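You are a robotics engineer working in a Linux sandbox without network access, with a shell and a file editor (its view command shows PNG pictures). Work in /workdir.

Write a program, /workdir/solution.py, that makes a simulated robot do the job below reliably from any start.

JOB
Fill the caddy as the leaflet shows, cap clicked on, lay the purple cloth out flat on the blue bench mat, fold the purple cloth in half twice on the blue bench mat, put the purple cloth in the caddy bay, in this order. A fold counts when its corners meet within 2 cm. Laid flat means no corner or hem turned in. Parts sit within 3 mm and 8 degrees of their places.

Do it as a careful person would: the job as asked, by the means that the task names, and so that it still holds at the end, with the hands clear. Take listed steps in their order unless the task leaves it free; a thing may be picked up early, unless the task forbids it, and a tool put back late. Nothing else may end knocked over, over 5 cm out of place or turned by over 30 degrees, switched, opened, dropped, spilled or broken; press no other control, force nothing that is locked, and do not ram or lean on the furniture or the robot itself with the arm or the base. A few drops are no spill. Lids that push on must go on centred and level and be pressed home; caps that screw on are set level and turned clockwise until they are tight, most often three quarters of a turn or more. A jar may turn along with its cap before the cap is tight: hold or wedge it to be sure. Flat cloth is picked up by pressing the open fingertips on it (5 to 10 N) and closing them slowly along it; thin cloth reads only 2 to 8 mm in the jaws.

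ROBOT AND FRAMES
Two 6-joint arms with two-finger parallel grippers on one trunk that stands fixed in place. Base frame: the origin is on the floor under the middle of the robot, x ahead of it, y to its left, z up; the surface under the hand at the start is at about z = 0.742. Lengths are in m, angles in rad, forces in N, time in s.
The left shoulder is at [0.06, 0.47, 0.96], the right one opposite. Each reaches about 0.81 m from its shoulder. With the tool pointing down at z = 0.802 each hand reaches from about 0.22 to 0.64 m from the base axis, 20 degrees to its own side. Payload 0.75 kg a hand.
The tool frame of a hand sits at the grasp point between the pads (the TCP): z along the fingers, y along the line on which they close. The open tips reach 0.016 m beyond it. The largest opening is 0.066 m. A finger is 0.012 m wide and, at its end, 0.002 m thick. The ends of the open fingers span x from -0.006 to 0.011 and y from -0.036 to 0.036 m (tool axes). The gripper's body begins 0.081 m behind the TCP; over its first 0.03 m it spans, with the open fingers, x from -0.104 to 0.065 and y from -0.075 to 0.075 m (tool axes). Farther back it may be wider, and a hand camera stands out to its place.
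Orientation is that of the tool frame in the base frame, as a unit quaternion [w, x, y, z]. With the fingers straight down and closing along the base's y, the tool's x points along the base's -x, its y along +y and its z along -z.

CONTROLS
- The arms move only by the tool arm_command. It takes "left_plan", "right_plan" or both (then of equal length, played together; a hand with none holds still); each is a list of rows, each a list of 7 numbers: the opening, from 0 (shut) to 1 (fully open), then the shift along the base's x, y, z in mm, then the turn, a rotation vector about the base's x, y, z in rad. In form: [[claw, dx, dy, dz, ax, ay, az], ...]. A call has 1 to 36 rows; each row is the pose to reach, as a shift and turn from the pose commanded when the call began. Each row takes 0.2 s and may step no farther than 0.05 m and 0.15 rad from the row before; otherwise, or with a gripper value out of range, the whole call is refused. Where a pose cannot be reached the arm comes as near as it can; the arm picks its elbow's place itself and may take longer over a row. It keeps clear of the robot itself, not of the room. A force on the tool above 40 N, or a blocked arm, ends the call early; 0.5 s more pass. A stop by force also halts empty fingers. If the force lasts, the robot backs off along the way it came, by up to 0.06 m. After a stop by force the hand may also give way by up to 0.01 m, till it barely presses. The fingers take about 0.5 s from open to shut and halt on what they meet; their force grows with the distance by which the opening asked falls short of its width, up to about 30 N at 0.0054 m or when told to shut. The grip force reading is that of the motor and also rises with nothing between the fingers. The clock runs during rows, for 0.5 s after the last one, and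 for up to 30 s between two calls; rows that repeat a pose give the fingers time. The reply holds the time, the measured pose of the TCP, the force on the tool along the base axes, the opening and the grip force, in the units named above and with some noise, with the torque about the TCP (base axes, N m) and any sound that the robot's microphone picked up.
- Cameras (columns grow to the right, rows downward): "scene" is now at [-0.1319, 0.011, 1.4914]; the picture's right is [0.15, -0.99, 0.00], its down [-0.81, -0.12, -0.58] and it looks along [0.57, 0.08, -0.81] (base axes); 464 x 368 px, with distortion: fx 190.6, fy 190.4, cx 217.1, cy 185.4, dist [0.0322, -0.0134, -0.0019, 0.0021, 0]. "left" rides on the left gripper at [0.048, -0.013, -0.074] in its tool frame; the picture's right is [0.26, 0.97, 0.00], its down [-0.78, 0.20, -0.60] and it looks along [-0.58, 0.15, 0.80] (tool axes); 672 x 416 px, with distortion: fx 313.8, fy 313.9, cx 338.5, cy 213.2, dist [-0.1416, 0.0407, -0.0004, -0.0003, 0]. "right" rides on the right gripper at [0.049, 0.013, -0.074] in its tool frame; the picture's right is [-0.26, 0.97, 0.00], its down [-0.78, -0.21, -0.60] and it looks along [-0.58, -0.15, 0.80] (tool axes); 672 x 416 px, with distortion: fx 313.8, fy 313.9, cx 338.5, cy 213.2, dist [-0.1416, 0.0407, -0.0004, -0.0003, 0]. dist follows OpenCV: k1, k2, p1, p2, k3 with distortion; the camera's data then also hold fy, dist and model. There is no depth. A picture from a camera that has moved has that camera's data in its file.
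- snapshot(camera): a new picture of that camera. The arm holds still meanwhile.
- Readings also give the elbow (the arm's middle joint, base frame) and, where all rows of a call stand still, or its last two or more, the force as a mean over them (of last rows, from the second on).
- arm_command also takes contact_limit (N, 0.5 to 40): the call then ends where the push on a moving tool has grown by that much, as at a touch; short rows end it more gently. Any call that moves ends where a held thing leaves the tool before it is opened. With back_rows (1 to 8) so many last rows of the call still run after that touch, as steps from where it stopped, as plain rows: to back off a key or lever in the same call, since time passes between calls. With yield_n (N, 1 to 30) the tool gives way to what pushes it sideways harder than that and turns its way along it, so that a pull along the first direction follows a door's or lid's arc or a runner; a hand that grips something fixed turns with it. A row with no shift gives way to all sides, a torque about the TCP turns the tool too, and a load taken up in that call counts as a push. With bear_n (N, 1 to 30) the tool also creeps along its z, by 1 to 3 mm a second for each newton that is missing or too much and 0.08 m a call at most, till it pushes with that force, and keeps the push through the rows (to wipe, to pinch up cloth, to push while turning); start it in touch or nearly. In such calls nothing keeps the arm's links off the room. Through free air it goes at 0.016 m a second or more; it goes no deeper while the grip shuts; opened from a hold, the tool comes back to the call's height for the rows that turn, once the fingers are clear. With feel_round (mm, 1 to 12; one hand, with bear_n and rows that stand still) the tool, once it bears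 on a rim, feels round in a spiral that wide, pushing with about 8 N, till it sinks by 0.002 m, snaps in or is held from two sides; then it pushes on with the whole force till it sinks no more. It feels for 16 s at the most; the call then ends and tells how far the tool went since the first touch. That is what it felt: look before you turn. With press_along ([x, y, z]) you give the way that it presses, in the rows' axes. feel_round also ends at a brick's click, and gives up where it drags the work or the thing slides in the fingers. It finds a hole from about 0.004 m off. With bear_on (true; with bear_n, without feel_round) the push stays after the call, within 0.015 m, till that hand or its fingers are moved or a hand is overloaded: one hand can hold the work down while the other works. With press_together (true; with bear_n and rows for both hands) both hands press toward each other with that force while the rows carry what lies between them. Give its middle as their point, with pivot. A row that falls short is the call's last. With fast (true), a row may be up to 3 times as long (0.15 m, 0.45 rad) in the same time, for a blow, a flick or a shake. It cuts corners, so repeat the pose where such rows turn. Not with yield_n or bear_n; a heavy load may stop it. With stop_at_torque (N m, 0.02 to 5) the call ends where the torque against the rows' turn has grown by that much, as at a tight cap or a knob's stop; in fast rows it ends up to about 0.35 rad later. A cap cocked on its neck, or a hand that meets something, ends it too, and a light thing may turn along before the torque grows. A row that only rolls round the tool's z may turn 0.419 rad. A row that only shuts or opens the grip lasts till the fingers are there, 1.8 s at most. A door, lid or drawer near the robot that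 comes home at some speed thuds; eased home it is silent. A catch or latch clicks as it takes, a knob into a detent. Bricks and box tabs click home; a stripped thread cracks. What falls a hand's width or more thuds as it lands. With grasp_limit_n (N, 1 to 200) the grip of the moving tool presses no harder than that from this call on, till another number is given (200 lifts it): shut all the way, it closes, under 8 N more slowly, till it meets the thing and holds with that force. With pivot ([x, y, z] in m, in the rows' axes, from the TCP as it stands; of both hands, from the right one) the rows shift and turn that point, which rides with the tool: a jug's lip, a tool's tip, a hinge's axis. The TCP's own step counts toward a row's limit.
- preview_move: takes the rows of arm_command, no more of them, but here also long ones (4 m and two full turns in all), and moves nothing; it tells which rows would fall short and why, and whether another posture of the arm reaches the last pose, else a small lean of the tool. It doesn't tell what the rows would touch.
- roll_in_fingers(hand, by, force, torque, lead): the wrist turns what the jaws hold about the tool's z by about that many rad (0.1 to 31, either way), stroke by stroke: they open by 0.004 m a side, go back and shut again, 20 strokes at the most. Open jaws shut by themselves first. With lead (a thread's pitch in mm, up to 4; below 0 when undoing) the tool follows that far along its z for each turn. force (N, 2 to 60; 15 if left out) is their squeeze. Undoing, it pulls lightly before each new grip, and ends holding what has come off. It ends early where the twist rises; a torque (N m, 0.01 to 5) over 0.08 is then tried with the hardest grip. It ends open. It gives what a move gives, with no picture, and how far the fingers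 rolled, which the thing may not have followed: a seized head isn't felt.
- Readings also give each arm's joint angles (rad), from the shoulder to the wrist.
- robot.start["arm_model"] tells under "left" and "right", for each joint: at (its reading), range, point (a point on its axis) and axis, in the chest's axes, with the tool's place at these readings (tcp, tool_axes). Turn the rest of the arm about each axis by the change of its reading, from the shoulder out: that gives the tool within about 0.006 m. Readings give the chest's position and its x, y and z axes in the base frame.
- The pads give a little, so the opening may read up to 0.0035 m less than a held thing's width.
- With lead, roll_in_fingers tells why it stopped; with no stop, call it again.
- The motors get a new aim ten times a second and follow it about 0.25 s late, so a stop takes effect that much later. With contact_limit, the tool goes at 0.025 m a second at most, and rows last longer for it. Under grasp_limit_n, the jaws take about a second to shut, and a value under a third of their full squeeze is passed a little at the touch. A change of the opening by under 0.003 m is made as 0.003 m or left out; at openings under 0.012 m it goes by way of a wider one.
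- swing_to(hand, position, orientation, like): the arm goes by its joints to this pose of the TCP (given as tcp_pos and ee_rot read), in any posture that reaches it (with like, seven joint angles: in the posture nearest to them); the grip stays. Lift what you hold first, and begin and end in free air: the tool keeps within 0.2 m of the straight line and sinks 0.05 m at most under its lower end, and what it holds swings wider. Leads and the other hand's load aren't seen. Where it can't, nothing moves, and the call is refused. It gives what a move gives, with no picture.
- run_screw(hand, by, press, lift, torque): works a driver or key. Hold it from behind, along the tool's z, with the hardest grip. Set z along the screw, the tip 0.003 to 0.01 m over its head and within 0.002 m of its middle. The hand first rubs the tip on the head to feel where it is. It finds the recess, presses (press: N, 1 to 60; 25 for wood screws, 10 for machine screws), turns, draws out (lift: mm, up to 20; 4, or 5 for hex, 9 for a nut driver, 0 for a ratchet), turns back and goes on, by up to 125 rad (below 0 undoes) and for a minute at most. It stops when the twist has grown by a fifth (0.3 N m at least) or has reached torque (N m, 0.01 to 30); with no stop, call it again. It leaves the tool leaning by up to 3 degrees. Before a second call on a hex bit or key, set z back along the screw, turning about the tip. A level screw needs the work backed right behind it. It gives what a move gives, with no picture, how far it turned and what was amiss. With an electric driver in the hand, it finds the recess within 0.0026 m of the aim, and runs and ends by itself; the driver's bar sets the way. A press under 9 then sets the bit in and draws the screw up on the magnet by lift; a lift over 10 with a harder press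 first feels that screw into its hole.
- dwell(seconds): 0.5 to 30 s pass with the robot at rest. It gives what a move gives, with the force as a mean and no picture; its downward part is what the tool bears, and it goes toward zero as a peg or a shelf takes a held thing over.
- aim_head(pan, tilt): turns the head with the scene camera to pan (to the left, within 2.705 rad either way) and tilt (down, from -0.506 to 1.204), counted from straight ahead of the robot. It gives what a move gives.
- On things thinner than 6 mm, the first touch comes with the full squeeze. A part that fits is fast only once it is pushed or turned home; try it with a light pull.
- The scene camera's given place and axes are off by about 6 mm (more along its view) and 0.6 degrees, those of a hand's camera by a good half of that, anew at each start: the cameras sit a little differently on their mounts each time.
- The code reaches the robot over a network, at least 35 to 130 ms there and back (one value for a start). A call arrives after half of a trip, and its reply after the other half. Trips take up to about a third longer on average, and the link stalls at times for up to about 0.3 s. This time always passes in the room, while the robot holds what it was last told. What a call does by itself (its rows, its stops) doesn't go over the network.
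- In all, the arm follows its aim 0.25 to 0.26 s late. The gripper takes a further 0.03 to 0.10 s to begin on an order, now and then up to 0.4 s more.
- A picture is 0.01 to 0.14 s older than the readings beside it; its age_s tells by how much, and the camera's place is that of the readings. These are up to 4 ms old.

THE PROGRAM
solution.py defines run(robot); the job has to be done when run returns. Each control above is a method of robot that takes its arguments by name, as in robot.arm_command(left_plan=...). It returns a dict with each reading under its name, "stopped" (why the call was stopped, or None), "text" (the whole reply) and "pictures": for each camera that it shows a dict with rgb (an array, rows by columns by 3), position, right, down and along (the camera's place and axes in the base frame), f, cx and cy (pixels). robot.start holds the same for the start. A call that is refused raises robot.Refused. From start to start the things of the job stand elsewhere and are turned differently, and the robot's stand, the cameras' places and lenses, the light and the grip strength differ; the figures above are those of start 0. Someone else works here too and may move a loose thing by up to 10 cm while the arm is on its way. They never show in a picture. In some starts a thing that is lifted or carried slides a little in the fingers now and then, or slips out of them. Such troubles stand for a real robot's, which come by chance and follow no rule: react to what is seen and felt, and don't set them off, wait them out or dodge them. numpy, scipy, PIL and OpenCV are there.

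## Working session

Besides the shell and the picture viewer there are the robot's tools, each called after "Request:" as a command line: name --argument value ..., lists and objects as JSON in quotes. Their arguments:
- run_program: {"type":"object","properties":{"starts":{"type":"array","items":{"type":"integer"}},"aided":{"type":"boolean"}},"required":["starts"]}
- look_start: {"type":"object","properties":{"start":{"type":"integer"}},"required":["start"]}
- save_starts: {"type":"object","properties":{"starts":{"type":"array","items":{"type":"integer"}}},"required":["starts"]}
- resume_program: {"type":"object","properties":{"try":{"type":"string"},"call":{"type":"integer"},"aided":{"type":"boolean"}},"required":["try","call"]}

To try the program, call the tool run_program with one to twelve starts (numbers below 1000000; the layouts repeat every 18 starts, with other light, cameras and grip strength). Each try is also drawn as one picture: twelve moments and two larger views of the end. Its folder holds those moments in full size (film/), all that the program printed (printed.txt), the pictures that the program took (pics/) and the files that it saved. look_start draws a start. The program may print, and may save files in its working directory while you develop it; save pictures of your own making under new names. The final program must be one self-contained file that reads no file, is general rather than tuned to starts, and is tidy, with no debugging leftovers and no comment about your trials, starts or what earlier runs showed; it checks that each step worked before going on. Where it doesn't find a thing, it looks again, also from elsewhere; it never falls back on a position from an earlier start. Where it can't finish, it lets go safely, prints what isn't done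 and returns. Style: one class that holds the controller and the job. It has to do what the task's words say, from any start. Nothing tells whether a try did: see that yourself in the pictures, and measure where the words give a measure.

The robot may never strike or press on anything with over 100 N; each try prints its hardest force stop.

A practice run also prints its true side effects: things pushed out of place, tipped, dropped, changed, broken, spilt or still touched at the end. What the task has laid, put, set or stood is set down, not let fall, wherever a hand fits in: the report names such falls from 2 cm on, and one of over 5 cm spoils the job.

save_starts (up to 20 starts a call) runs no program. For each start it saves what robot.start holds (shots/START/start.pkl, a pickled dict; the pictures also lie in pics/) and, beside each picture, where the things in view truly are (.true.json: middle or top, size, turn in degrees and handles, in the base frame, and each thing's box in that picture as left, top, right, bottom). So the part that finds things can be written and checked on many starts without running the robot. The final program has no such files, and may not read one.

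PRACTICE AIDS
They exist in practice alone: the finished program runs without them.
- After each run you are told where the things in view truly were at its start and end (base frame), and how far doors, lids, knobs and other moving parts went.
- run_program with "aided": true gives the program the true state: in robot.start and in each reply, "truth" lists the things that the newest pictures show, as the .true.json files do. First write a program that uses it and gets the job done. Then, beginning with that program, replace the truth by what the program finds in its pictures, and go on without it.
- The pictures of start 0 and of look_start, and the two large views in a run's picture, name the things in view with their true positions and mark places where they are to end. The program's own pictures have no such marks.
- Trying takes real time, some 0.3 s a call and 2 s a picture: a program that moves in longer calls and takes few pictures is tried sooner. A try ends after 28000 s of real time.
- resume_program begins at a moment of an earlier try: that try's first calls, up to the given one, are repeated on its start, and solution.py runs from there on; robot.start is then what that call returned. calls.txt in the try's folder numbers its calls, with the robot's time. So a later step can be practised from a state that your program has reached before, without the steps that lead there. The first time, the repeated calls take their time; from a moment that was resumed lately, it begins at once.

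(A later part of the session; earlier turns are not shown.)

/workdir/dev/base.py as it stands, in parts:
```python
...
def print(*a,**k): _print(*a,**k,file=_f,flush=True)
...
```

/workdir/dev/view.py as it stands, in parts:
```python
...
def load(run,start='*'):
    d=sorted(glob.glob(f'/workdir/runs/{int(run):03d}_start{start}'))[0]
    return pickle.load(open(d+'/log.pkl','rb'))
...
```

View /workdir/pics/a.png

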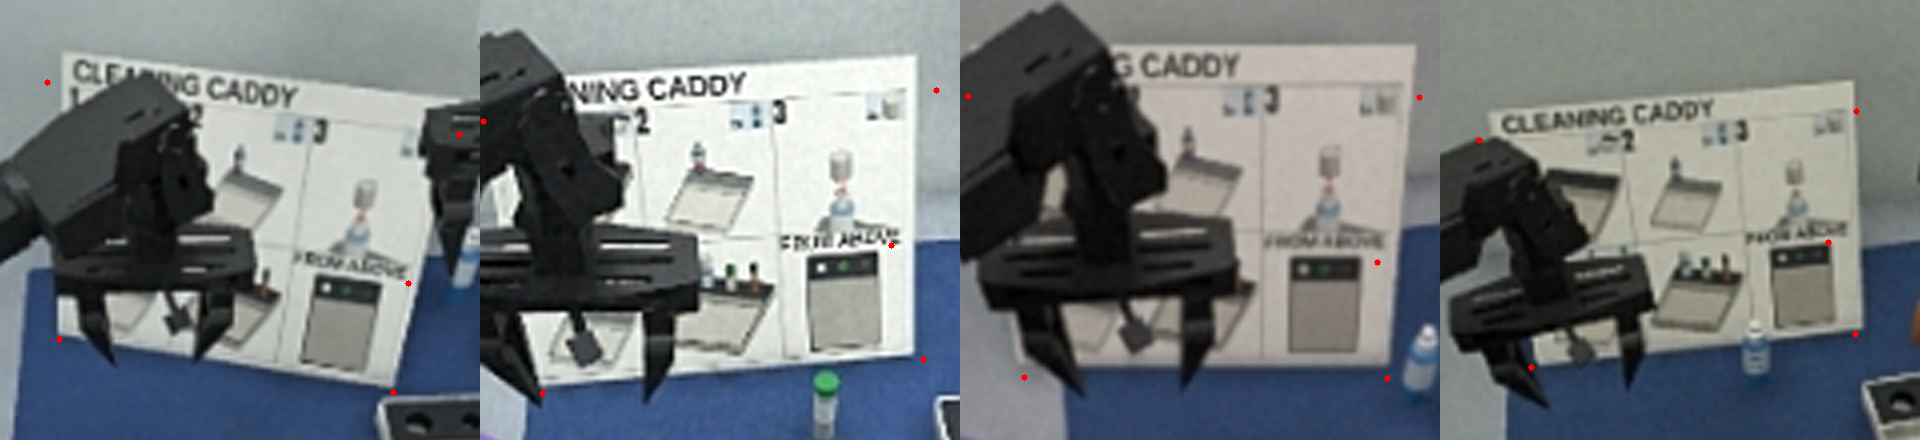

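```bash
cd /workdir; mkdir -p src; cat > src/10_geom.py <<'EOF'
"""Fill the cleaning caddy, then spread the purple cloth, fold it twice and stow it."""
from types import SimpleNamespace

import cv2
import numpy as np
from scipy.ndimage import gaussian_filter1d, map_coordinates
from scipy.spatial.transform import Rotation

SIDES = ("left", "right")
UP = np.array([0.0, 0.0, 1.0])

# The bench and its things (m). The caddy's x axis points from its bay to its sockets.
BENCH = 0.742
MAT_HALF = np.array([0.29, 0.34])
CADDY_HALF = np.array([0.135, 0.100])
RIM_HEIGHT, FOAM_HEIGHT, FLOOR_HEIGHT = 0.030, 0.028, 0.004
FOAM_NEAR, FOAM_FAR, FOAM_SIDE = 0.067, 0.130, 0.096
SOCKETS = {"bottle": (0.098, 0.060, 0.0155), "tube": (0.098, 0.0, 0.0115), "brush": (0.098, -0.060, 0.0085)}
LEAFLET_HALF, LEAFLET_TOP = 0.21, np.array([0.134, 0.265])

# The robot.
JOINTS = [0, 1, 3, 4, 5, 6]
DEAD_BAND = np.array([0.003, 0.011, 0.010, 0.003, 0.004, 0.003])
OPENING = 0.066
FINGER_EDGE = np.array([[13.1, 11.8, -8.0], [8.3, 0.5, 16.8], [-1.6, 0.1, 15.6], [-17.7, 4.4, -30.0]]) / 1000
FINGER_BULK = np.array([[8.3, 2.5, 16.8], [8.3, 0, 16.8], [-1.6, 0, 15.6], [-1.6, 2.5, 15.6], [-25, 6, -50],
                        [16, 5, -50], [15, 19, -21], [15, 40, -30], [15, 50, -48], [-22, 50, -48]]) / 1000
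ARM_ERRORS = np.r_[0.025, 0.02, 0.025, 0.06, 0.04, 0.06, 0.04, 0.05, 0.04, [0.0015] * 3, [0.004] * 3]
POSE_NOISE = np.r_[[0.0012] * 3, [0.004] * 3]


class Trouble(Exception):
    """A step could not be done."""


# ---------------------------------------------------------------- geometry

def unit(vectors):
    vectors = np.asarray(vectors, float)
    return vectors / np.maximum(np.linalg.norm(vectors, axis=-1, keepdims=True), 1e-12)


def turn(vector):
    """The rotation matrix of a rotation vector."""
    return cv2.Rodrigues(np.array(vector, float))[0]


def frame(position=(0, 0, 0), axes=np.eye(3)):
    pose = np.eye(4)
    pose[:3, :3], pose[:3, 3] = axes, position
    return pose


def flat_frame(place):
    """The frame of a thing that stands on the bench at (x, y, yaw)."""
    return frame((place[0], place[1], BENCH), turn(UP * place[2]))


def carry(pose, points):
    return np.asarray(points, float) @ pose[:3, :3].T + pose[:3, 3]


def nudge(pose, change):
    """Shift a pose, and turn it about its own origin, both along the base's axes."""
    return frame(pose[:3, 3] + change[:3], turn(change[3:]) @ pose[:3, :3])


def shifted(pose, shift):
    return frame(pose[:3, 3] + shift, pose[:3, :3])


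def difference(start, end):
    """The change that nudges one pose to another."""
    return np.r_[end[:3, 3] - start[:3, 3], Rotation.from_matrix(end[:3, :3] @ start[:3, :3].T).as_rotvec()]


def tool_pose(position, heading=0.0, lean=0.0, roll=0.0):
    """Fingers down and leaning out towards a heading, then rolled about their own axis."""
    return frame(position, turn(UP * heading) @ turn((0, -lean, 0)) @ turn(UP * roll) @ np.diag([-1.0, 1.0, -1.0]))


def slopes(function, at, step=1e-5):
    """A function's value, and its derivatives along the last axis."""
    value = function(at)
    return value, np.stack([(function(at + step * axis) - value) / step for axis in np.eye(len(at))], -1)


def chain(arm, angles):
    """The tool's pose and the arm's Jacobian at these joint angles."""
    pose, points, axes = np.eye(4), [], []
    for point, axis, angle in zip(arm.points, arm.axes, angles - arm.home):
        points.append(carry(pose, point))
        axes.append(pose[:3, :3] @ axis)
        swing = turn(axis * angle)
        pose = pose @ frame(point - swing @ point, swing)
    pose = pose @ arm.home_pose
    return pose, np.vstack([np.cross(axes, pose[:3, 3] - np.array(points)).T, np.transpose(axes)])


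def bent_chain(arm, angles, errors):
    """The tool's pose with the joints' offsets and their sag under the arm's weight."""
    true_angles = angles + errors[:6]
    true_angles[[1, 2, 4]] -= errors[6:9] * chain(arm, angles)[1][2, [1, 2, 4]]
    return chain(arm, true_angles)


def joint_angles(arm, pose, guess, errors=np.zeros(9)):
    """The angles that bring the tool nearest to a pose, and by how much they miss it."""
    angles = np.array(guess, float)
    for _ in range(40):
        reached, jacobian = bent_chain(arm, angles, errors)
        miss = difference(reached, pose)
        if np.abs(miss).max() < 2e-5:
            break
        step = np.linalg.solve(jacobian.T @ jacobian + 1e-4 * np.eye(6), jacobian.T @ miss)
        angles = np.clip(angles + step * min(1.0, 0.3 / max(np.abs(step).max(), 1e-9)), *arm.limits.T)
    return angles, np.linalg.norm(miss[:3]) + 0.1 * np.linalg.norm(miss[3:])

EOF
cat > src/20_vision.py <<'EOF'

# ---------------------------------------------------------------- pictures

def project(view, points, pose=None):
    """The pixels of points; those beside or behind the camera land far outside the picture."""
    pose = view.pose if pose is None else pose
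    local = (np.asarray(points, float) - pose[:3, 3]) @ pose[:3, :3]
    flat = local[..., :2] / np.maximum(local[..., 2:], 1e-4)
    flat = flat * np.minimum(1.0, 2.2 / np.maximum(np.linalg.norm(flat, axis=-1, keepdims=True), 1e-9))
    x, y = flat[..., 0], flat[..., 1]
    k1, k2, p1, p2, k3 = view.distortion
    r2 = x * x + y * y
    radial = 1 + r2 * (k1 + r2 * (k2 + r2 * k3))
    bent = np.stack([x * radial + 2 * p1 * x * y + p2 * (r2 + 2 * x * x),
                     y * radial + 2 * p2 * x * y + p1 * (r2 + 2 * y * y)], -1)
    return bent * view.focal + view.centre


def sample(image, pixels):
    """An image's values between its pixels, zero outside."""
    grid = pixels.reshape(-1, pixels.shape[-2], 2).astype(np.float32)
    values = cv2.remap(image, grid, None, cv2.INTER_LINEAR, borderValue=0)
    return values.reshape(pixels.shape[:-1] + image.shape[2:])


def ramp(values, low, high):
    return np.clip((values - low) / (high - low), 0, 1)


def colour_maps(rgb):
    """How much each pixel looks like each of the job's colours, from 0 to 1."""
    red, green, blue = np.moveaxis(np.log(rgb + 8), -1, 0)
    value = rgb.max(-1)
    cool, leafy = blue - red, green - (red + blue) / 2
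    grey = ramp(np.abs(cool), 0.42, 0.28) * ramp(np.abs(leafy), 0.16, 0.09)
    return {
        "mat": ramp(cool, 0.33, 0.48) * ramp(leafy, -0.20, -0.12) * ramp(leafy, 0.14, 0.07) * ramp(value, 30, 45),
        "purple": ramp(leafy, -0.10, -0.18) * ramp(blue - green, 0.15, 0.3) * ramp(red - green, -0.12, -0.02),
        "azure": ramp(cool, 0.6, 0.85) * ramp(leafy, 0.05, 0.13),
        "green": ramp(leafy, 0.2, 0.35) * ramp(green - blue, 0.1, 0.25),
        "orange": ramp(-cool, 0.55, 0.85) * ramp(green - blue, 0.15, 0.35),
        "light": grey * ramp(value, 65, 95),
        "dark": grey * ramp(value, 105, 80),
    }


def segment(start, end, spacing, trim=0.0):
    """Points along an edge, and its direction at each."""
    start, end = np.array(start, float), np.array(end, float)
    length = np.linalg.norm(end - start)
    shares = np.linspace(trim / length, 1 - trim / length, max(int(length / spacing), 2))
    return start + shares[:, None] * (end - start), np.tile(unit(end - start), (len(shares), 1))


def join_edges(pieces):
    """One outline from (points, directions, colour) pieces; the colour lies on the left of each direction."""
    return SimpleNamespace(points=np.vstack([piece[0] for piece in pieces]),
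                           directions=np.vstack([piece[1] for piece in pieces]),
                           colours=np.concatenate([[piece[2]] * len(piece[0]) for piece in pieces]))


def rectangle_sides(low, high):
    """A rectangle's sides, anticlockwise, with their outward normals."""
    corners = np.array([high, (low[0], high[1]), low, (high[0], low[1])])
    return zip(corners, np.roll(corners, -1, 0), np.array([(0, 1), (-1, 0), (0, -1), (1, 0)]))


def mat_edges():
    return join_edges([(*segment((*start, 0), (*end, 0), 0.015, 0.02), "mat")
                       for start, end, _ in rectangle_sides(-MAT_HALF, MAT_HALF)])


def caddy_edges(eye):
    """The caddy's outline and that of its foam block, as seen from a point in its frame."""
    pieces = []
    for start, end, outward in rectangle_sides(-CADDY_HALF, CADDY_HALF):
        height = 0.0 if (eye[:2] - start) @ outward > 0 else RIM_HEIGHT
        pieces.append((*segment((*end, height), (*start, height), 0.007, 0.012), "mat"))
    for start, end, outward in rectangle_sides((FOAM_NEAR, -FOAM_SIDE), (FOAM_FAR, FOAM_SIDE)):
        height = RIM_HEIGHT if (eye[:2] - start) @ outward > 0 else FOAM_HEIGHT
        pieces.append((*segment((*start, height), (*end, height), 0.006, 0.007), "dark"))
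    for x, y, radius in SOCKETS.values():
        angles = np.arctan2(y - eye[1], x - eye[0]) + np.linspace(-1.3, 1.3, 9)
        radial = np.c_[np.cos(angles), np.sin(angles), 0 * angles]
        pieces.append((radial * radius + (x, y, FOAM_HEIGHT), np.cross(UP, radial), "dark"))
    return join_edges(pieces)


def finger_edges(gap):
    """The fingers' outline in the tool's frame."""
    corners, pieces = FINGER_EDGE + (0, gap / 2, 0), []
    for side in (1, -1):
        for index, spacing in enumerate((0.002, 0.0025, 0.0025)):
            points, directions = segment(*corners[index:index + 2] * (1, side, 1), spacing, 0.002)
            pieces.append((points, directions * side, "dark"))
    return join_edges(pieces)


def finger_mask(view, mount, gap, margin):
    """1 where a hand camera sees past its own fingers."""
    hidden = np.zeros(view.rgb.shape[:2], np.uint8)
    for side in (1, -1):
        corners = (FINGER_BULK + (0, gap / 2, 0)) * (1, side, 1)
        shares = np.linspace(0, 1, 9)[:, None, None, None]
        points = (corners[:, None] * shares + corners[None] * (1 - shares)).reshape(-1, 3)
        cv2.fillConvexPoly(hidden, cv2.convexHull(project(view, points, mount).astype(np.int32)), 1)
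    return 1 - cv2.dilate(hidden, np.ones((2 * margin + 1,) * 2, np.uint8)).astype(np.float32)


def edge_profiles(view, pixels, normals, colours, reach):
    """How strongly the picture shows each edge at offsets along its normal, which points to its colour."""
    offsets = np.arange(-reach - 2.5, reach + 2.51, 0.5)
    lines = pixels[:, None] + normals[:, None] * offsets[:, None]
    rgb, clear = sample(view.rgb, lines), sample(view.clear, lines)
    step = np.linalg.norm(rgb[:, 6:-4] - rgb[:, 4:-6], axis=-1)
    gate = np.zeros(lines.shape[:2], np.float32)
    for colour in set(colours):
        gate[colours == colour] = sample(view.maps[colour], lines[colours == colour])
    return offsets[5:-5], step, gate[:, 10:] * (np.minimum(clear[:, 10:], clear[:, :-10]) > 0.99)


def fit_edges(view, place, colours, spread, noise=1.0):
    """Fit parameters of a known spread so that an outline lies on the picture's edges.

    place(parameters) gives the pixels of the outline's points and of points just ahead of them.
    """
    weights, random = np.linalg.inv(spread), np.random.default_rng(0)
    scale, found = np.linalg.cholesky(spread), np.zeros(len(spread))

    def linearised():
        pixels, ahead = place(found)
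        along = unit(ahead - pixels)
        normals = np.c_[along[:, 1], -along[:, 0]]
        return pixels, normals, np.einsum("ni,nij->nj", normals, slopes(lambda x: place(x)[0], found)[1])

    pixels, normals, gains = linearised()
    in_view = sample(view.clear, pixels) > 0.5
    doubt = np.percentile(np.linalg.norm(gains @ scale, axis=1)[in_view], 80) if in_view.any() else 0.0
    share = 1.0
    while doubt * share > 1.5:
        offsets, step, gate = edge_profiles(view, pixels, normals, colours, np.ceil(3.5 * doubt * share))
        blur = max(doubt * share * 0.3, 1.5)
        votes = np.tanh(gaussian_filter1d(np.tanh(step / 25) ** 2 * gate, blur, axis=1) * blur)
        tries = random.standard_normal((3000, len(found))) @ scale.T * share * random.uniform(0, 1.4, (3000, 1))
        index = np.clip(np.rint((tries @ gains.T - offsets[0]) * 2).astype(int), 0, len(offsets) - 1)
        cost = np.einsum("ni,ij,nj->n", found + tries, weights, found + tries)
        found = found + tries[np.argmax(votes[np.arange(len(pixels)), index].sum(1) - 0.15 * cost)]
        pixels, normals, gains = linearised()
        share *= 0.4
    for reach in (4, 3, 2):
        offsets, step, gate = edge_profiles(view, pixels, normals, colours, reach)
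        rows = np.arange(len(pixels))
        peak = np.clip(np.argmax(step * gate * np.exp(-(offsets / reach) ** 2 / 2), 1), 1, len(offsets) - 2)
        before, top, after = step[rows, peak - 1], step[rows, peak], step[rows, peak + 1]
        misses = offsets[peak] + np.clip((before - after) / np.minimum(before - 2 * top + after, -1e-6), -2, 2) / 4
        trust = ramp(top, 5, 14) * (gate[rows, peak] > 0.4) * (top >= 0.9 * np.maximum(before, after))
        change = np.zeros(len(found))
        for _ in range(6):
            heed = trust / (1 + ((misses - gains @ change) / (0.3 * reach)) ** 2) ** 2
            information = weights + gains.T @ (gains * heed[:, None]) / noise ** 2
            change = np.linalg.solve(information, gains.T @ (heed * misses) / noise ** 2 - weights @ found)
        found = found + change
        pixels, normals, gains = linearised()
    return SimpleNamespace(found=found, spread=np.linalg.inv(information), heed=heed, pixels=pixels,
                           in_view=sample(view.clear, pixels) > 0.5)


def outline_pixels(view, edges, pose, camera=None):
    return (project(view, carry(pose, edges.points), camera),
            project(view, carry(pose, edges.points + 1e-4 * edges.directions), camera))


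def ground_grid(low, high, cell, height=BENCH):
    """Points on a level plane; rows go along x, columns along y."""
    x, y = np.meshgrid(np.arange(low[0], high[0], cell), np.arange(low[1], high[1], cell), indexing="ij")
    return np.stack([x, y, np.full_like(x, height)], -1)


def best_placement(view, patches, yaws, height=BENCH):
    """Where on the bench a pattern of (low, high, {colour: weight}) rectangles fits best."""
    cell = 0.005
    grid = ground_grid((0.1, -0.9), (1.0, 0.7), cell, height)
    pixels = project(view, grid)
    radius = int(max(np.linalg.norm(corner) for patch in patches for corner in patch[:2]) / cell) + 1
    offsets = ground_grid((-radius * cell,) * 2, ((radius + 0.5) * cell,) * 2, cell, 0.0)
    best = (-np.inf, None)
    for yaw in yaws:
        local, score = (offsets @ turn(UP * yaw))[..., :2], 0.0
        for colour in {colour for patch in patches for colour in patch[2]}:
            kernel = sum(weights.get(colour, 0) * np.all((local >= low) & (local <= high), -1)
                         for low, high, weights in patches)
            score = score + cv2.filter2D(sample(view.maps[colour], pixels), -1, kernel.astype(np.float32),
                                         borderType=cv2.BORDER_CONSTANT)
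        if score.max() > best[0]:
            best = score.max(), np.r_[grid[np.unravel_index(score.argmax(), score.shape)][:2], yaw]
    return best[0] * cell ** 2, best[1]

EOF
cat > src/40_robot.py <<'EOF'

class CaddyJob:
    """The controller of both arms, and the job."""

    # ------------------------------------------------------------ state and readings

    def __init__(self, robot):
        self.robot = robot
        self.reading = robot.start
        self.arms = {side: self.make_arm(side) for side in SIDES}
        self.slots = {"left": slice(0, 15), "right": slice(15, 30), "mat": slice(30, 33), "caddy": slice(33, 36)}
        self.belief = np.zeros(36)
        self.doubt = None
        self.leaflet = None

    def make_arm(self, side):
        start = self.robot.start
        model, chest = start["arm_model"][side], np.array(start["chest position"])
        arm = SimpleNamespace(
            home=np.array(model["at"])[JOINTS], points=np.array(model["point"])[JOINTS] + chest,
            axes=unit(np.array(model["axis"])[JOINTS]), limits=np.array(model["range"])[JOINTS],
            home_pose=frame(model["tcp"] + chest, Rotation.from_matrix(np.transpose(model["tool_axes"])).as_matrix()),
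            grip=1.0)
        arm.angles, arm.command = arm.home.copy(), arm.home.copy()
        arm.given_mount = arm.mount = np.linalg.inv(arm.home_pose) @ self.camera_pose(start["pictures"][side])
        return arm

    @staticmethod
    def camera_pose(picture):
        axes = np.c_[picture["right"], picture["down"], picture["along"]]
        return frame(picture["position"], Rotation.from_matrix(axes).as_matrix())

    def take_reading(self, reply):
        self.reading = reply
        for side, arm in self.arms.items():
            angles = np.array(reply[side + "_joint angles"])[JOINTS]
            pose, jacobian = chain(arm, angles)
            arm.angles = angles + np.linalg.pinv(jacobian[:3]) @ (reply[side + "_tcp_pos"] - pose[:3, 3])

    def tool(self, side):
        """Where the tool truly is."""
        return bent_chain(self.arms[side], self.arms[side].angles, self.belief[self.slots[side]])[0]

    def gap(self, side):
        return self.reading[side + "_finger_gap"]

    def landmark(self, name):
        return flat_frame(self.belief[self.slots[name]])

    # ------------------------------------------------------------ motion

    def angles_for(self, side, pose, guess=None):
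        arm = self.arms[side]
        return joint_angles(arm, pose, arm.angles if guess is None else guess, self.belief[self.slots[side]])

    def send(self, commands, grips, **options):
        """Play joint commands as rows."""
        for first in range(0, len(next(iter(commands.values()))), 36):
            plans = {}
            for side, path in commands.items():
                arm = self.arms[side]
                origin = chain(arm, arm.command)[0]
                plans[side + "_plan"] = [
                    [float(value) for value in (grip, *difference(origin, chain(arm, angles)[0]) * ([1000] * 3 + [1] * 3))]
                    for angles, grip in zip(path[first:first + 36], grips[side][first:])]
                arm.command, arm.grip = path[first:first + 36][-1], plans[side + "_plan"][-1][0]
            self.take_reading(self.robot.arm_command(**plans, **options))
            if self.reading["stopped"] or "short" in self.reading["text"]:
                for side in commands:
                    self.arms[side].command = self.arms[side].angles.copy()
                return False
        return True

    def move(self, paths, step=0.03, grips=None, free=True, lead=1.0, rest=0, **options):
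        """Take the tools through true poses, leading each joint by its friction's dead band."""
        commands, leads = {side: [] for side in paths}, {}
        reached = {side: (self.tool(side), self.arms[side].angles) for side in paths}
        for side in paths:
            leads[side] = np.clip(self.arms[side].command - self.arms[side].angles, -DEAD_BAND, DEAD_BAND)
        pushing = {side: np.zeros(6, bool) for side in paths}
        for goals in zip(*paths.values()):
            changes = {side: difference(reached[side][0], goal) for side, goal in zip(paths, goals)}
            count = max(int(np.ceil(max(np.linalg.norm(change[:3]) / step, np.linalg.norm(change[3:]) / 0.1, 1e-6)))
                        for change in changes.values())
            for side, goal in zip(paths, goals):
                start, angles = reached[side]
                for index in range(count):
                    last = angles
                    angles = self.angles_for(side, nudge(start, changes[side] * (index + 1) / count), last)[0]
                    pushing[side] = np.abs(angles - last) > 0.0004
                    leads[side] = np.where(pushing[side], np.sign(angles - last) * DEAD_BAND * lead, leads[side])
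                    commands[side].append(angles + leads[side])
                reached[side] = goal, angles
        for side in paths:
            commands[side] += commands[side][-1:] * rest
        count = len(next(iter(commands.values())))
        grips = {side: [(grips or {}).get(side, self.arms[side].grip)] * count for side in paths}
        done = self.send(commands, grips, **options)
        for side in paths if done and free else ():
            arm = self.arms[side]
            slack = np.clip(arm.command - arm.angles, -DEAD_BAND, DEAD_BAND)
            arm.command = arm.angles + np.where(pushing[side], leads[side], slack)
        return done

    def go(self, side, *poses, grip=None, **options):
        return self.move({side: poses}, grips=None if grip is None else {side: grip}, **options)

    def set_grip(self, side, grip, **options):
        return self.send({side: [self.arms[side].command]}, {side: [grip]}, **options)

    # ------------------------------------------------------------ looking

    def snapshot(self, camera):
        picture = self.robot.snapshot(camera=camera)["pictures"][camera]
        return self.make_view(camera, picture)

    def make_view(self, camera, picture):
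        rgb = cv2.GaussianBlur(picture["rgb"].astype(np.float32), (0, 0), 0.7)
        view = SimpleNamespace(camera=camera, rgb=rgb, maps=colour_maps(rgb), pose=self.camera_pose(picture),
                               focal=np.array([picture["f"], picture.get("fy", picture["f"])]),
                               centre=np.array([picture["cx"], picture["cy"]]),
                               distortion=picture.get("dist", np.zeros(5)), clear=np.ones(rgb.shape[:2], np.float32))
        if camera in SIDES:
            view.angles, view.gap = self.arms[camera].angles, self.gap(camera)
        return view

    def fit_mount(self, side, views):
        """Find how the camera sits on its hand from the outline of the open fingers."""
        arm, edges = self.arms[side], finger_edges(views[0].gap)
        brightest = SimpleNamespace(**vars(views[0]))
        brightest.rgb = np.max([view.rgb for view in views], 0)
        brightest.maps = colour_maps(brightest.rgb)

        def mount(change):
            return arm.given_mount @ nudge(np.eye(4), change)
        fit = fit_edges(brightest, lambda change: outline_pixels(brightest, edges, np.eye(4), mount(change)),
                        edges.colours, np.diag([0.003, 0.003, 0.007, 0.005, 0.005, 0.005]) ** 2, 0.5)
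        arm.mount = mount(fit.found)
        return fit

    def register(self, view):
        """Correct a hand picture's pose, and the belief about arm, mat and caddy, by the edges it shows."""
        side, arm = view.camera, self.arms[view.camera]
        view.clear = finger_mask(view, arm.mount, view.gap, 4)

        def tool_at(errors):
            return bent_chain(arm, view.angles, errors)[0] @ nudge(np.eye(4), errors[9:])
        errors = self.belief[self.slots[side]]
        tool = tool_at(errors)
        link = np.zeros((12, 36))
        link[:6, self.slots[side]] = slopes(lambda values: difference(tool, tool_at(values)), errors)[1]
        link[6:, 30:] = np.eye(6)
        spread = link @ self.doubt @ link.T + np.diag(np.r_[POSE_NOISE, np.zeros(6)] ** 2)
        mat = mat_edges()
        caddy = caddy_edges(carry(np.linalg.inv(self.landmark("caddy")) @ tool, arm.mount[:3, 3]))

        def place(change):
            camera, places = nudge(tool, change[:6]) @ arm.mount, self.belief[30:] + change[6:]
            return np.concatenate([outline_pixels(view, mat, flat_frame(places[:3]), camera),
                                   outline_pixels(view, caddy, flat_frame(places[3:]), camera)], 1)
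        fit = fit_edges(view, place, np.r_[mat.colours, caddy.colours], spread)
        gain = self.doubt @ link.T @ np.linalg.inv(spread)
        self.belief = self.belief + gain @ fit.found
        self.doubt = self.doubt - gain @ (spread - fit.spread) @ gain.T
        view.tool = nudge(tool, fit.found[:6])
        view.pose = view.tool @ arm.mount
        return fit

    def find_landmarks(self, view):
        """The mat, the caddy and the leaflet, roughly, from the head's picture."""
        band, (x, y) = 0.03, MAT_HALF
        _, mat = best_placement(view, [((-x, -y), (x, y), {"mat": 3}), ((-x - band, -y - band), (x + band, y + band), {"mat": -2})],
                                np.radians(np.arange(-20, 21, 2)))
        x, y = CADDY_HALF
        _, caddy = best_placement(view, [((-x, -y), (FOAM_NEAR, y), {"light": 1, "mat": -2}),
                                         ((FOAM_NEAR, -y), (x, y), {"dark": 2, "light": -1, "mat": -2}),
                                         ((-x - 0.02, -y - 0.02), (x + 0.02, y + 0.02), {"mat": 1})],
                                  np.radians(np.arange(-40, 41, 2)), BENCH + RIM_HEIGHT)
        edges = [mat_edges(), caddy_edges(carry(np.linalg.inv(flat_frame(caddy)), view.pose[:3, 3]))]
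        places = []
        for place, outline in zip((mat, caddy), edges):
            fit = fit_edges(view, lambda change: outline_pixels(view, outline, flat_frame(place + change)),
                            outline.colours, np.diag([0.01, 0.01, 0.03]) ** 2)
            places.append((place + fit.found, fit.heed.sum()))
        return places

    def forget_errors(self):
        """Doubt the arms and the landmarks as much as before the first hand picture."""
        self.doubt = np.diag(np.r_[ARM_ERRORS, ARM_ERRORS, [0.004, 0.004, 0.015] * 2] ** 2)
        for axis in (30, 31):
            self.doubt[np.ix_([axis, axis + 3], [axis, axis + 3])] += 0.010 ** 2
EOF
cat > dev/off.py <<'EOF'
import sys,glob,pickle,json,time; sys.path.insert(0,'/workdir/dev')
from view import load,sheet,rgb as getrgb
exec(''.join(open(f).read() for f in sorted(glob.glob('/workdir/src/*.py'))))
np.set_printoptions(precision=4,suppress=True,linewidth=200)
def views_of(job,log):
    for k,(n,kw,r) in enumerate(log):
        if 'left_tcp_pos' in r: job.take_reading(r)
        if n=='snapshot':
            for c,p in r['pictures'].items():
                p=dict(p,rgb=getrgb(p)); v=job.make_view(c,p); v.k=k; v.truth=r.get('truth'); v.raw=p['rgb']; yield v
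def draw(v,fit=None,scale=1):
    im=cv2.resize(v.raw[...,::-1].copy(),None,fx=scale,fy=scale,interpolation=cv2.INTER_CUBIC)
    if fit is not None:
        for u,h,iv in zip(fit.pixels,fit.heed,fit.in_view):
            if iv: cv2.circle(im,tuple(((u+0.5)*scale-0.5).round().astype(int).tolist()),1,(0,255,0) if h>0.4 else (0,0,255),-1)
    return im
EOF
cat > dev/t1.py <<'EOF'
from off import *
m,off,NOM=pickle.load(open('/workdir/dev/finger.pkl','rb'))
for i in range(18):
    s=pickle.load(open(f'/workdir/shots/{i}/start.pkl','rb')); T={t['name']:t for t in json.load(open(f'/workdir/shots/{i}/pics/000_scene.true.json'))['things']}
    job=CaddyJob(SimpleNamespace(start=s)); t=time.time()
    P=job.find_landmarks(job.make_view('scene',s['pictures']['scene'])); mat=np.array(T['blue bench mat']['top'])*[1,1,0]
    o=[]
    for h in SIDES:
        f=job.fit_mount(h,[job.make_view(h,s['pictures'][h])]); o+=[((f.found-off[(i,h)])*1000).round(1),f.heed.sum().round()]
    print(i,((P[0][0]-mat)*1000).round(),P[0][1].round(),((P[1][0]-mat-[-0.12,-0.185,0])*1000).round(),P[1][1].round(),*o,round(time.time()-t,2))
EOF
python3 dev/t1.py
```

```text
0 [ 3. -2. -1.] 85.0 [ 7. -5. 14.] 130.0 [-0.1 -0.4 -0.5  1.8 -1.7 -0.6] 57.0 [-0.   0.4  0.3  1.7  0.1 -0.5] 59.0 3.88
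1 [ 50.  -8. -12.] 45.0 [-10.   2. -13.] 102.0 [ 0.1 -0.6 -0.6  1.1 -2.2  1.8] 52.0 [-0.5  0.7  0.2  1.6 -0.3  1.9] 62.0 3.59
2 [ 6.  2. -2.] 58.0 [6. 1. 1.] 119.0 [-0.3  0.7  0.2  1.2 -0.2  0.6] 53.0 [ 0.   0.  -0.1  2.7  1.   0.9] 56.0 3.16
3 [-50.  17.  10.] 31.0 [ 0. 12. -2.] 120.0 [ 0.4  0.2 -0.1  1.9 -1.2  1.3] 57.0 [-0.2  0.2  0.   2.8 -1.   1.3] 56.0 3.09
4 [  9.  14. -15.] 42.0 [ 2. 14. -5.] 118.0 [ 0.2 -0.2 -0.4  4.2 -1.2 -2.5] 50.0 [-0.2  0.2  0.2  0.3  1.3 -2. ] 58.0 2.82
5 [-10.  22.  -6.] 59.0 [-10.  15. -14.] 104.0 [-0.3 -0.5 -0.4  2.1 -1.6  0. ] 57.0 [ 0.   0.8  0.6  2.3 -1.1  0.9] 32.0 3.07
6 [ 37.  -3. -47.] 16.0 [14. -8. -3.] 112.0 [-0.   1.1  0.2  0.8 -1.  -0.8] 58.0 [ 0.4  0.2 -0.2  0.3  0.1 -0.6] 49.0 2.75
7 [  8. -12.   1.] 35.0 [  5. -13.  12.] 135.0 [-0.4 -0.  -0.5  3.3 -1.1  1.4] 52.0 [0.2 0.5 0.  2.  1.  1.4] 56.0 3.19
8 [13. -6. -1.] 29.0 [15. -1. -6.] 117.0 [0.2 0.7 0.  2.7 0.5 0.4] 61.0 [ 0.1 -0.3 -0.6  2.   0.5  0.9] 55.0 3.18
9 [16. -5. -4.] 37.0 [ 6. -6.  0.] 135.0 [0.1 0.7 0.5 2.4 0.1 0.6] 55.0 [-0.1  0.  -0.3  1.6  0.6  0.3] 57.0 3.63
10 [ 9.  9. 13.] 64.0 [14.  7.  9.] 114.0 [ 0.3 -0.2 -0.2  1.5 -1.  -0.2] 48.0 [-0.5 -0.   0.   1.2  1.9  1.2] 47.0 3.5
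11 [-6. -7. -1.] 72.0 [-5. -8. -1.] 132.0 [ 0.4  0.3  0.2  2.2  1.8 -2.7] 60.0 [-0.2 -0.2 -0.1  1.3  0.3 -1.9] 61.0 3.38
12 [11.  1.  1.] 43.0 [ 356. -458. -654.] 25.0 [ 0.9  0.2 -0.1  2.  -5.3  1.7] 42.0 [ 0.   0.1 -0.4  0.6  1.2 -0.9] 43.0 3.51
13 [18. -5.  5.] 40.0 [15. -8. 13.] 119.0 [ 0.3  0.5  0.2  2.2 -1.3 -2. ] 50.0 [-0.1 -0.1 -0.1 -0.3 -0.4 -0.4] 59.0 2.89
14 [ 18. -12. -90.] 9.0 [1. 7. 9.] 130.0 [ 0.   0.  -0.1  2.3 -0.5  0.7] 59.0 [-0.5  0.4  0.4  0.8 -0.7  1.2] 57.0 2.91
15 [ -7.   8. -10.] 39.0 [-8.  3.  6.] 134.0 [-0.7  0.5  0.4  0.6 -0.8 -2.2] 48.0 [ 0.5 -0.2 -0.2  0.8  0.  -1.7] 54.0 2.83
16 [-10.   7.   5.] 65.0 [-13.   4.   3.] 99.0 [ 0.  -0.4 -0.2  0.9  3.6 -1.4] 61.0 [ 0.2  0.3  0.5  0.6  1.5 -0.7] 61.0 2.82
17 [ 7. 16.  9.] 67.0 [ 4. 10. 18.] 114.0 [ 0.3  0.5  0.3  2.5 -0.4 -1.2] 56.0 [-0.4 -0.2 -0.3  1.7  1.7 -1.3] 49.0 2.86
```

```bash
cd /workdir; cat > dev/t2.py <<'EOF'
from off import *
P=pickle.load(open('/workdir/dev/poses.pkl','rb'))
ims=[]; out=[]
for st in (16,10,3):
    log=load(4,st); job=CaddyJob(SimpleNamespace(start=log[0][2]))
    mat=np.array([t for t in log[0][2]['truth'] if t['name']=='blue bench mat'][0]['top'])*[1,1,0]; true=np.r_[mat,mat+[-0.12,-0.185,0]]
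    V=list(views_of(job,log)); L=job.find_landmarks(V[0]); job.belief[30:]=np.r_[L[0][0],L[1][0]]
    print(st,((job.belief[30:]-true)*1000).round(1))
    for h in SIDES: job.fit_mount(h,[v for v in V if v.camera==h and v.gap>0.064][:4])
    job.forget_errors()
    for v in V[1:4]+V[27:30]: job.register(v)
    job.forget_errors()
    for n,v in enumerate(V[1:4]+V[27:30]+V[4:27]+V[30:]):
        t=time.time(); arm=job.arms[v.camera]; e=job.belief[job.slots[v.camera]]; pred=bent_chain(arm,v.angles,e)[0]@nudge(np.eye(4),e[9:])
        f=job.register(v); d=[d for d in P if d['st']==st and d['k']==v.k][0]
        if n%3==0 or n<6: print(v.k,v.camera,'innov',(f.found[:6]*1000).round(1),'vs old',(difference(frame(d['t'],d['R']),v.pose)*1000).round(1),int(f.heed.sum()),f.in_view.sum(),((job.belief[30:]-true)*1000).round(1),round(time.time()-t,2))
        out.append(f.found[:6]) if n>8 else 0
    print((job.belief[:15]*1000).round(1),(job.belief[15:30]*1000).round(1),sep='\n')
print(np.std(out,0)*1000)
EOF
python3 dev/t2.py
```

```text
16 [-10.    6.8   4.9 -13.5   3.7   2.5]
5 right innov [-0.9 -0.2 -1.5 -5.  12.5 -9.7] vs old [ 10.5   3.2  -1.7 -16.2  35.9 -19.5] 100 192 [-4.5 -1.6 -0.3 -0.1 -0.9 -9.8] 0.29
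7 right innov [ -0.2   2.9   3.3   8.2 -11.    6.1] vs old [  7.1   4.    2.1   0.5   7.3 -12.3] 191 295 [ -1.6   0.7  -2.    2.4   1.6 -10.1] 0.17
9 right innov [-2.6 -1.6 -2.2 -4.7 -3.2  4.5] vs old [ 9.4  2.6  8.5 -4.7 21.1 -1.7] 165 328 [ 2.6  1.4 -0.9  4.8  1.8 -6.8] 0.17
58 left innov [1.  1.8 1.6 1.2 3.  1.2] vs old [ 3.5 -4.5  5.4 12.8  3.3  5. ] 109 233 [ 2.3  1.8 -0.1  4.6  2.2 -6. ] 0.3
60 left innov [ 0.3  0.4 -0.3 -0.4  0.8 -0.2] vs old [ 4.3 -3.8  4.8 11.9  3.4  2.9] 99 225 [ 2.7  1.2 -0.9  4.8  1.7 -6.7] 0.13
62 left innov [-0.8 -0.3  0.   0.8  0.1 -1.9] vs old [ 4.2 -3.6  4.9 10.7  4.4  2.9] 96 229 [ 2.8  1.2 -1.   4.8  1.7 -6.8] 0.1
11 right innov [-3.1 -1.3 -1.  -1.7 -5.   3.7] vs old [ 8.3  2.3  4.6 -3.9 17.5 -0.2] 81 191 [ 2.5  0.7 -0.7  4.5  1.3 -6.4] 0.1
17 right innov [ 0.4  0.3  0.1  2.6 -1.7  2.3] vs old [ 6.9  3.6  0.  -9.  13.9 -8.4] 75 185 [ 2.6  0.4 -0.8  4.2  1.  -5.8] 0.1
23 right innov [-0.6  0.1 -0.3  0.9 -3.9  2.1] vs old [ 6.3  2.8  1.3 -3.4  6.2 -4.8] 148 307 [ 3.2  0.4 -0.9  4.5  1.  -4.6] 0.1
29 right innov [-0.  -0.8  0.5 -1.3 -0.4  0.6] vs old [ 5.6  1.9  0.3 -1.4  2.4 -4.1] 179 267 [ 3.4  0.4 -0.7  4.6  0.9 -4.1] 0.1
35 right innov [-0.5 -0.4 -0.6 -0.4 -0.  -0.3] vs old [ 6.1  2.2  0.5 -2.9  4.5 -3.3] 131 188 [ 3.6  0.3 -0.4  4.6  0.8 -3.6] 0.1
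41 right innov [-0.9 -0.9  0.1  1.1 -1.4  0.3] vs old [ 5.3  1.7  0.5 -0.7  2.  -3.6] 136 249 [ 3.9  0.5 -0.6  4.7  1.  -3.7] 0.1
47 right innov [-0.  -0.  -0.4  2.5 -3.7 -0.6] vs old [ 4.4  1.7  0.5 -2.   1.8 -3.7] 127 260 [ 3.8  0.4 -1.   4.5  1.  -3.7] 0.1
53 right innov [-0.4 -0.1  0.2  0.2 -3.3  1.7] vs old [ 5.2  1.7  0.4 -2.9  2.9 -3. ] 137 226 [ 3.7  0.3 -0.8  4.4  0.7 -3.4] 0.1
66 left innov [-0.1 -0.2 -1.   0.7 -2.5 -0.1] vs old [ 4.6 -2.6  2.7  3.   3.4  0.8] 152 254 [ 4.   0.3 -1.1  4.6  0.8 -3.6] 0.1
72 left innov [-0.1 -0.6  0.2 -2.   0.9  0.5] vs old [13.3 -6.6  6.4 17.6 19.5 -3.4] 49 80 [ 5.5 -1.6 -4.7  5.4 -0.7 -7. ] 0.1
78 left innov [-0.1 -0.  -0.4 -1.   0.4  0.7] vs old [ 15.3  20.8   5.8 -28.   17.3 -44.2] 145 275 [ 5.6 -1.6 -4.9  5.4 -0.7 -7.2] 0.1
84 left innov [-0.7  0.2 -0.3 -1.7  1.1  0.4] vs old [ 6.4 -6.9  8.  15.5  0.5 -4.2] 132 284 [ 5.4 -1.4 -4.6  5.3 -0.5 -6.9] 0.1
[ 10.2   3.3  -6.9 -20.9 -29.7 -40.9  -0.4  -0.7  -7.2  -0.4   0.6   0.4  -1.3  -4.8   0.2]
[-22.1   9.1   0.6  47.1 -23.   82.   -3.7 -17.5 -23.8   0.8  -0.2  -2.1  -3.2  -4.2   0.3]
10 [ 9.4  9.8 14.4 14.2  6.7  8. ]
5 right innov [ -2.4  -0.1   0.4 -12.3  16.1  -8.1] vs old [  9.1  -1.   -0.7 -16.3  34.5 -17.2] 107 189 [-0.3 -5.9  1.3 -0.1 -5.1 -5.8] 0.23
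7 right innov [-0.1  4.3  1.1 14.  -5.   6.8] vs old [  7.8   0.4   2.5   1.    8.7 -11.4] 204 300 [ 2.2 -2.3 -1.1  3.1 -1.7 -7.7] 0.13
9 right innov [-2.7 -1.3 -2.5 -6.1 -6.3  2.7] vs old [ 7.5 -3.   5.1  0.5 14.9 -3. ] 177 320 [ 3.1 -3.4 -0.2  4.5 -2.8 -6.6] 0.13
58 left innov [ 1.1  1.2 -1.3 -4.2 -2.2 -3. ] vs old [ 5.2 -4.   0.7 -1.5  2.8 -1.2] 112 249 [ 4.3 -5.2 -2.8  5.1 -4.5 -8.7] 0.23
60 left innov [ 0.8 -3.9  1.1  4.5  0.  -2.7] vs old [  9.3 -10.3  11.4  17.    3.4  -7.7] 149 296 [  5.6  -6.1  -6.4   5.6  -5.  -11.3] 0.1
62 left innov [-0.5 -2.   0.5 -0.   2.8 -1.8] vs old [ 13.8  -5.9  28.1  30.9  10.6 -12. ] 150 294 [  5.6  -5.4  -6.8   5.5  -4.4 -11.4] 0.1
11 right innov [-1.1 -1.2  0.4  0.2 -0.1  1.9] vs old [ 8.8 -3.7  6.1  2.7 23.8 -7.6] 120 204 [  5.6  -5.4  -7.3   5.3  -4.2 -11.9] 0.1
17 right innov [0.7 0.1 1.2 2.3 4.4 1.7] vs old [  9.8  -1.8   1.2  -7.3  22.5 -16.9] 77 188 [  5.   -6.1  -7.7   4.7  -4.7 -13.1] 0.1
23 right innov [ 0.7  0.4 -0.3  1.   1.7  0.3] vs old [ 10.2  -1.3   2.6  -3.5  18.3 -16.1] 165 291 [  5.2  -5.7  -7.5   4.8  -4.5 -13.1] 0.1
29 right innov [ 0.4 -0.6 -0.7 -0.8 -1.1 -1.5] vs old [ 10.3  -1.    0.2  -5.1  11.9 -17.9] 158 258 [  5.1  -5.6  -7.7   4.7  -4.4 -13.1] 0.1
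35 right innov [-0.9 -0.6 -1.  -2.2 -1.8 -2. ] vs old [  9.7  -3.7   1.5   1.5  13.6 -14.8] 134 203 [  5.1  -5.7  -7.3   4.8  -4.6 -13. ] 0.1
41 right innov [-2.2 -1.1 -0.5  0.  -4.5 -2.7] vs old [  7.3  -2.3   0.7  -2.4   8.  -14.2] 126 267 [  5.1  -5.9  -7.1   4.9  -4.8 -12.8] 0.1
47 right innov [ 0.4 -0.6 -0.2  4.8 -2.8  2.1] vs old [  7.5  -5.2   0.8   5.   16.6 -10.3] 115 272 [  5.2  -6.1  -6.9   4.9  -5.  -12.6] 0.1
53 right innov [-0.6 -0.1  0.8  1.8  2.8 -1.6] vs old [  8.4  -3.7   1.3  -3.2  18.6 -17.1] 108 221 [  5.   -6.7  -6.3   4.8  -5.8 -11.9] 0.1
66 left innov [-0.7 -0.9  0.3  1.9  1.6 -0.9] vs old [  9.5 -11.1  11.1  15.4   5.6  -8.1] 147 289 [  5.6  -7.3  -8.    5.1  -6.1 -13.5] 0.1
72 left innov [-0.1 -0.6  2.2  0.2 -3.5  1.9] vs old [ 4.8 -9.7  2.7  8.9 -1.1 -3.6] 119 205 [  4.4  -5.   -4.9   4.5  -4.2 -10.2] 0.1
78 left innov [ 0.  -0.  -0.  -0.2  0.7  0.9] vs old [  5.9 -11.    8.4  16.1   2.2  -3.7] 144 286 [  4.4  -4.7  -5.    4.5  -3.9 -10.2] 0.07
84 left innov [ 0.8 -1.   1.1  0.3 -3.3  2.6] vs old [  2.7 -11.7   0.2   6.5  -3.1   4. ] 98 246 [ 4.3 -4.1 -4.8  4.4 -3.4 -9.9] 0.1
[ 32.6   7.7 -11.4 -70.8 -33.4 -13.    4.9   1.3  10.1  -3.3  -0.    1.3  -2.2  -1.8   0.1]
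[  2.2   9.8 -17.2 -28.3 -14.4  20.2  28.9  12.7 -44.1   0.5   0.4  -2.7  -3.4   1.8   0. ]
3 [ 7.1  8.8  2.3 -0.1 11.6 -2.9]
5 right innov [ -0.8  -0.9   0.2 -11.9   4.9  -2. ] vs old [  6.1  -2.1  -0.7 -12.8  30.5 -12. ] 110 195 [ 0.5 -5.6  3.  -2.5 -5.4 -4.6] 0.23
7 right innov [ 1.5  1.8 -0.1 10.8 -9.1  2. ] vs old [ 5.7 -3.3  0.6  0.4 12.3 -9.7] 153 290 [-0.4 -3.6  0.4  0.7 -3.7 -7.6] 0.13
9 right innov [-0.5  1.5 -0.6  4.5  2.1  1.2] vs old [ 6.4 -4.1  1.2  2.7 16.4 -6.5] 145 260 [-0.5 -3.5  0.7  0.7 -3.8 -7.4] 0.1
58 left innov [ 2.6  4.3  3.3  4.7  0.8 -1.1] vs old [  6.3  -1.    3.    0.7   6.9 -11.9] 105 257 [-0.  -4.4  0.1  0.9 -4.6 -7.7] 0.22
60 left innov [-3.2 -2.9  0.3 -4.4  5.7  0. ] vs old [ -3.7   0.9   2.9   1.4 -16.9  -5.5] 74 236 [-1.  -4.1  4.   0.6 -4.8 -3.4] 0.1
62 left innov [ 1.8 -1.3 -1.5 -6.2  2.5 -2.4] vs old [ 5.5 -1.3  4.8  1.4 11.3 -9.6] 83 202 [-0.4 -4.   2.9  0.8 -4.6 -3.9] 0.1
11 right innov [-0.5 -0.1  0.2  0.1 -1.1  0.1] vs old [ 5.6 -4.2  1.   1.  14.4 -7.2] 80 130 [-0.2 -3.9  3.   1.  -4.6 -3.6] 0.1
17 right innov [-0.1 -0.6 -0.4 -1.5 -3.3  5.6] vs old [ 5.1 -4.  -0.   4.2 10.6 -3.1] 126 277 [ 1.1 -3.2  3.2  2.3 -3.8 -2.9] 0.1
23 right innov [-1.3 -0.1  1.   1.1 -3.  -3.4] vs old [ 6.4 -3.   0.7  1.8  6.9 -2.7] 111 199 [ 2.9 -2.1  4.   4.2 -2.9 -2.1] 0.15
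29 right innov [-0.4 -0.  -0.7  0.5 -1.6 -1.2] vs old [ 8.2 -3.8  1.6  3.7 11.4 -2.6] 160 262 [ 3.1 -1.9  4.4  4.4 -2.8 -1.9] 0.1
35 right innov [-0.3 -0.1 -2.4  0.4 -0.3  1.3] vs old [ 3.6 -3.2  0.5  2.3  4.8 -3.6] 46 66 [ 3.1 -2.   4.3  4.4 -2.8 -2. ] 0.15
41 right innov [ 0.1 -0.3 -0.1 -0.5  0.8  0.8] vs old [ 8.6 -3.2  0.9  1.1 14.  -0.9] 93 218 [ 2.7 -2.2  4.4  4.1 -3.  -1.9] 0.12
47 right innov [-0.7 -0.   1.4  0.8  1.1 -2.5] vs old [ 8.9 -3.6  0.8  2.5 18.6 -0.4] 89 183 [ 2.7 -2.2  4.7  4.2 -3.1 -1.7] 0.13
53 right innov [-0.4  0.7  0.1 -2.4 -0.7  0.5] vs old [ 6.5 -4.2  1.5  4.4  5.8 -3.5] 183 292 [ 2.7 -2.2  4.5  4.1 -3.1 -1.7] 0.13
66 left innov [ 1.2 -0.2 -1.2 -1.1 -3.4 -0.5] vs old [  4.1  15.2 -23.7 -62.8  -2.5  -4.1] 143 304 [ 3.  -2.3  4.2  4.4 -3.1 -1.8] 0.14
72 left innov [ 0.1 -1.9  0.5 -3.7 -4.4  3.6] vs old [  5.7   4.2   1.5 -19.2   4.1   2.3] 48 102 [ 2.6 -2.2  6.4  4.3 -3.3  0.4] 0.15
78 left innov [-0.7 -0.1  1.2 -4.1 -0.9 -2.9] vs old [ 4.6 -2.5  0.3 -3.4  7.3  3. ] 96 228 [ 2.3 -1.8  7.8  4.2 -3.1  1.9] 0.14
84 left innov [ 0.9 -2.3  0.6 -0.1  1.9 -0.7] vs old [ -5.7   2.6  -0.8 -10.8 -11.1  -0. ] 112 271 [ 2.3 -2.3  8.   4.3 -3.6  2.3] 0.14
[-27.6  11.9  -2.2  32.8  21.1 -26.5 -15.3 -12.9   0.2   1.3  -0.4  -0.1   6.2  -5.    0.2]
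[ 26.7   8.   -9.1 -83.3 -24.3 -45.6  27.4   2.9 -37.1  -0.2  -1.1  -1.8  -4.5  -2.5  -0.2]
[0.6839 0.7197 0.7865 2.1858 2.5082 2.5289]
```

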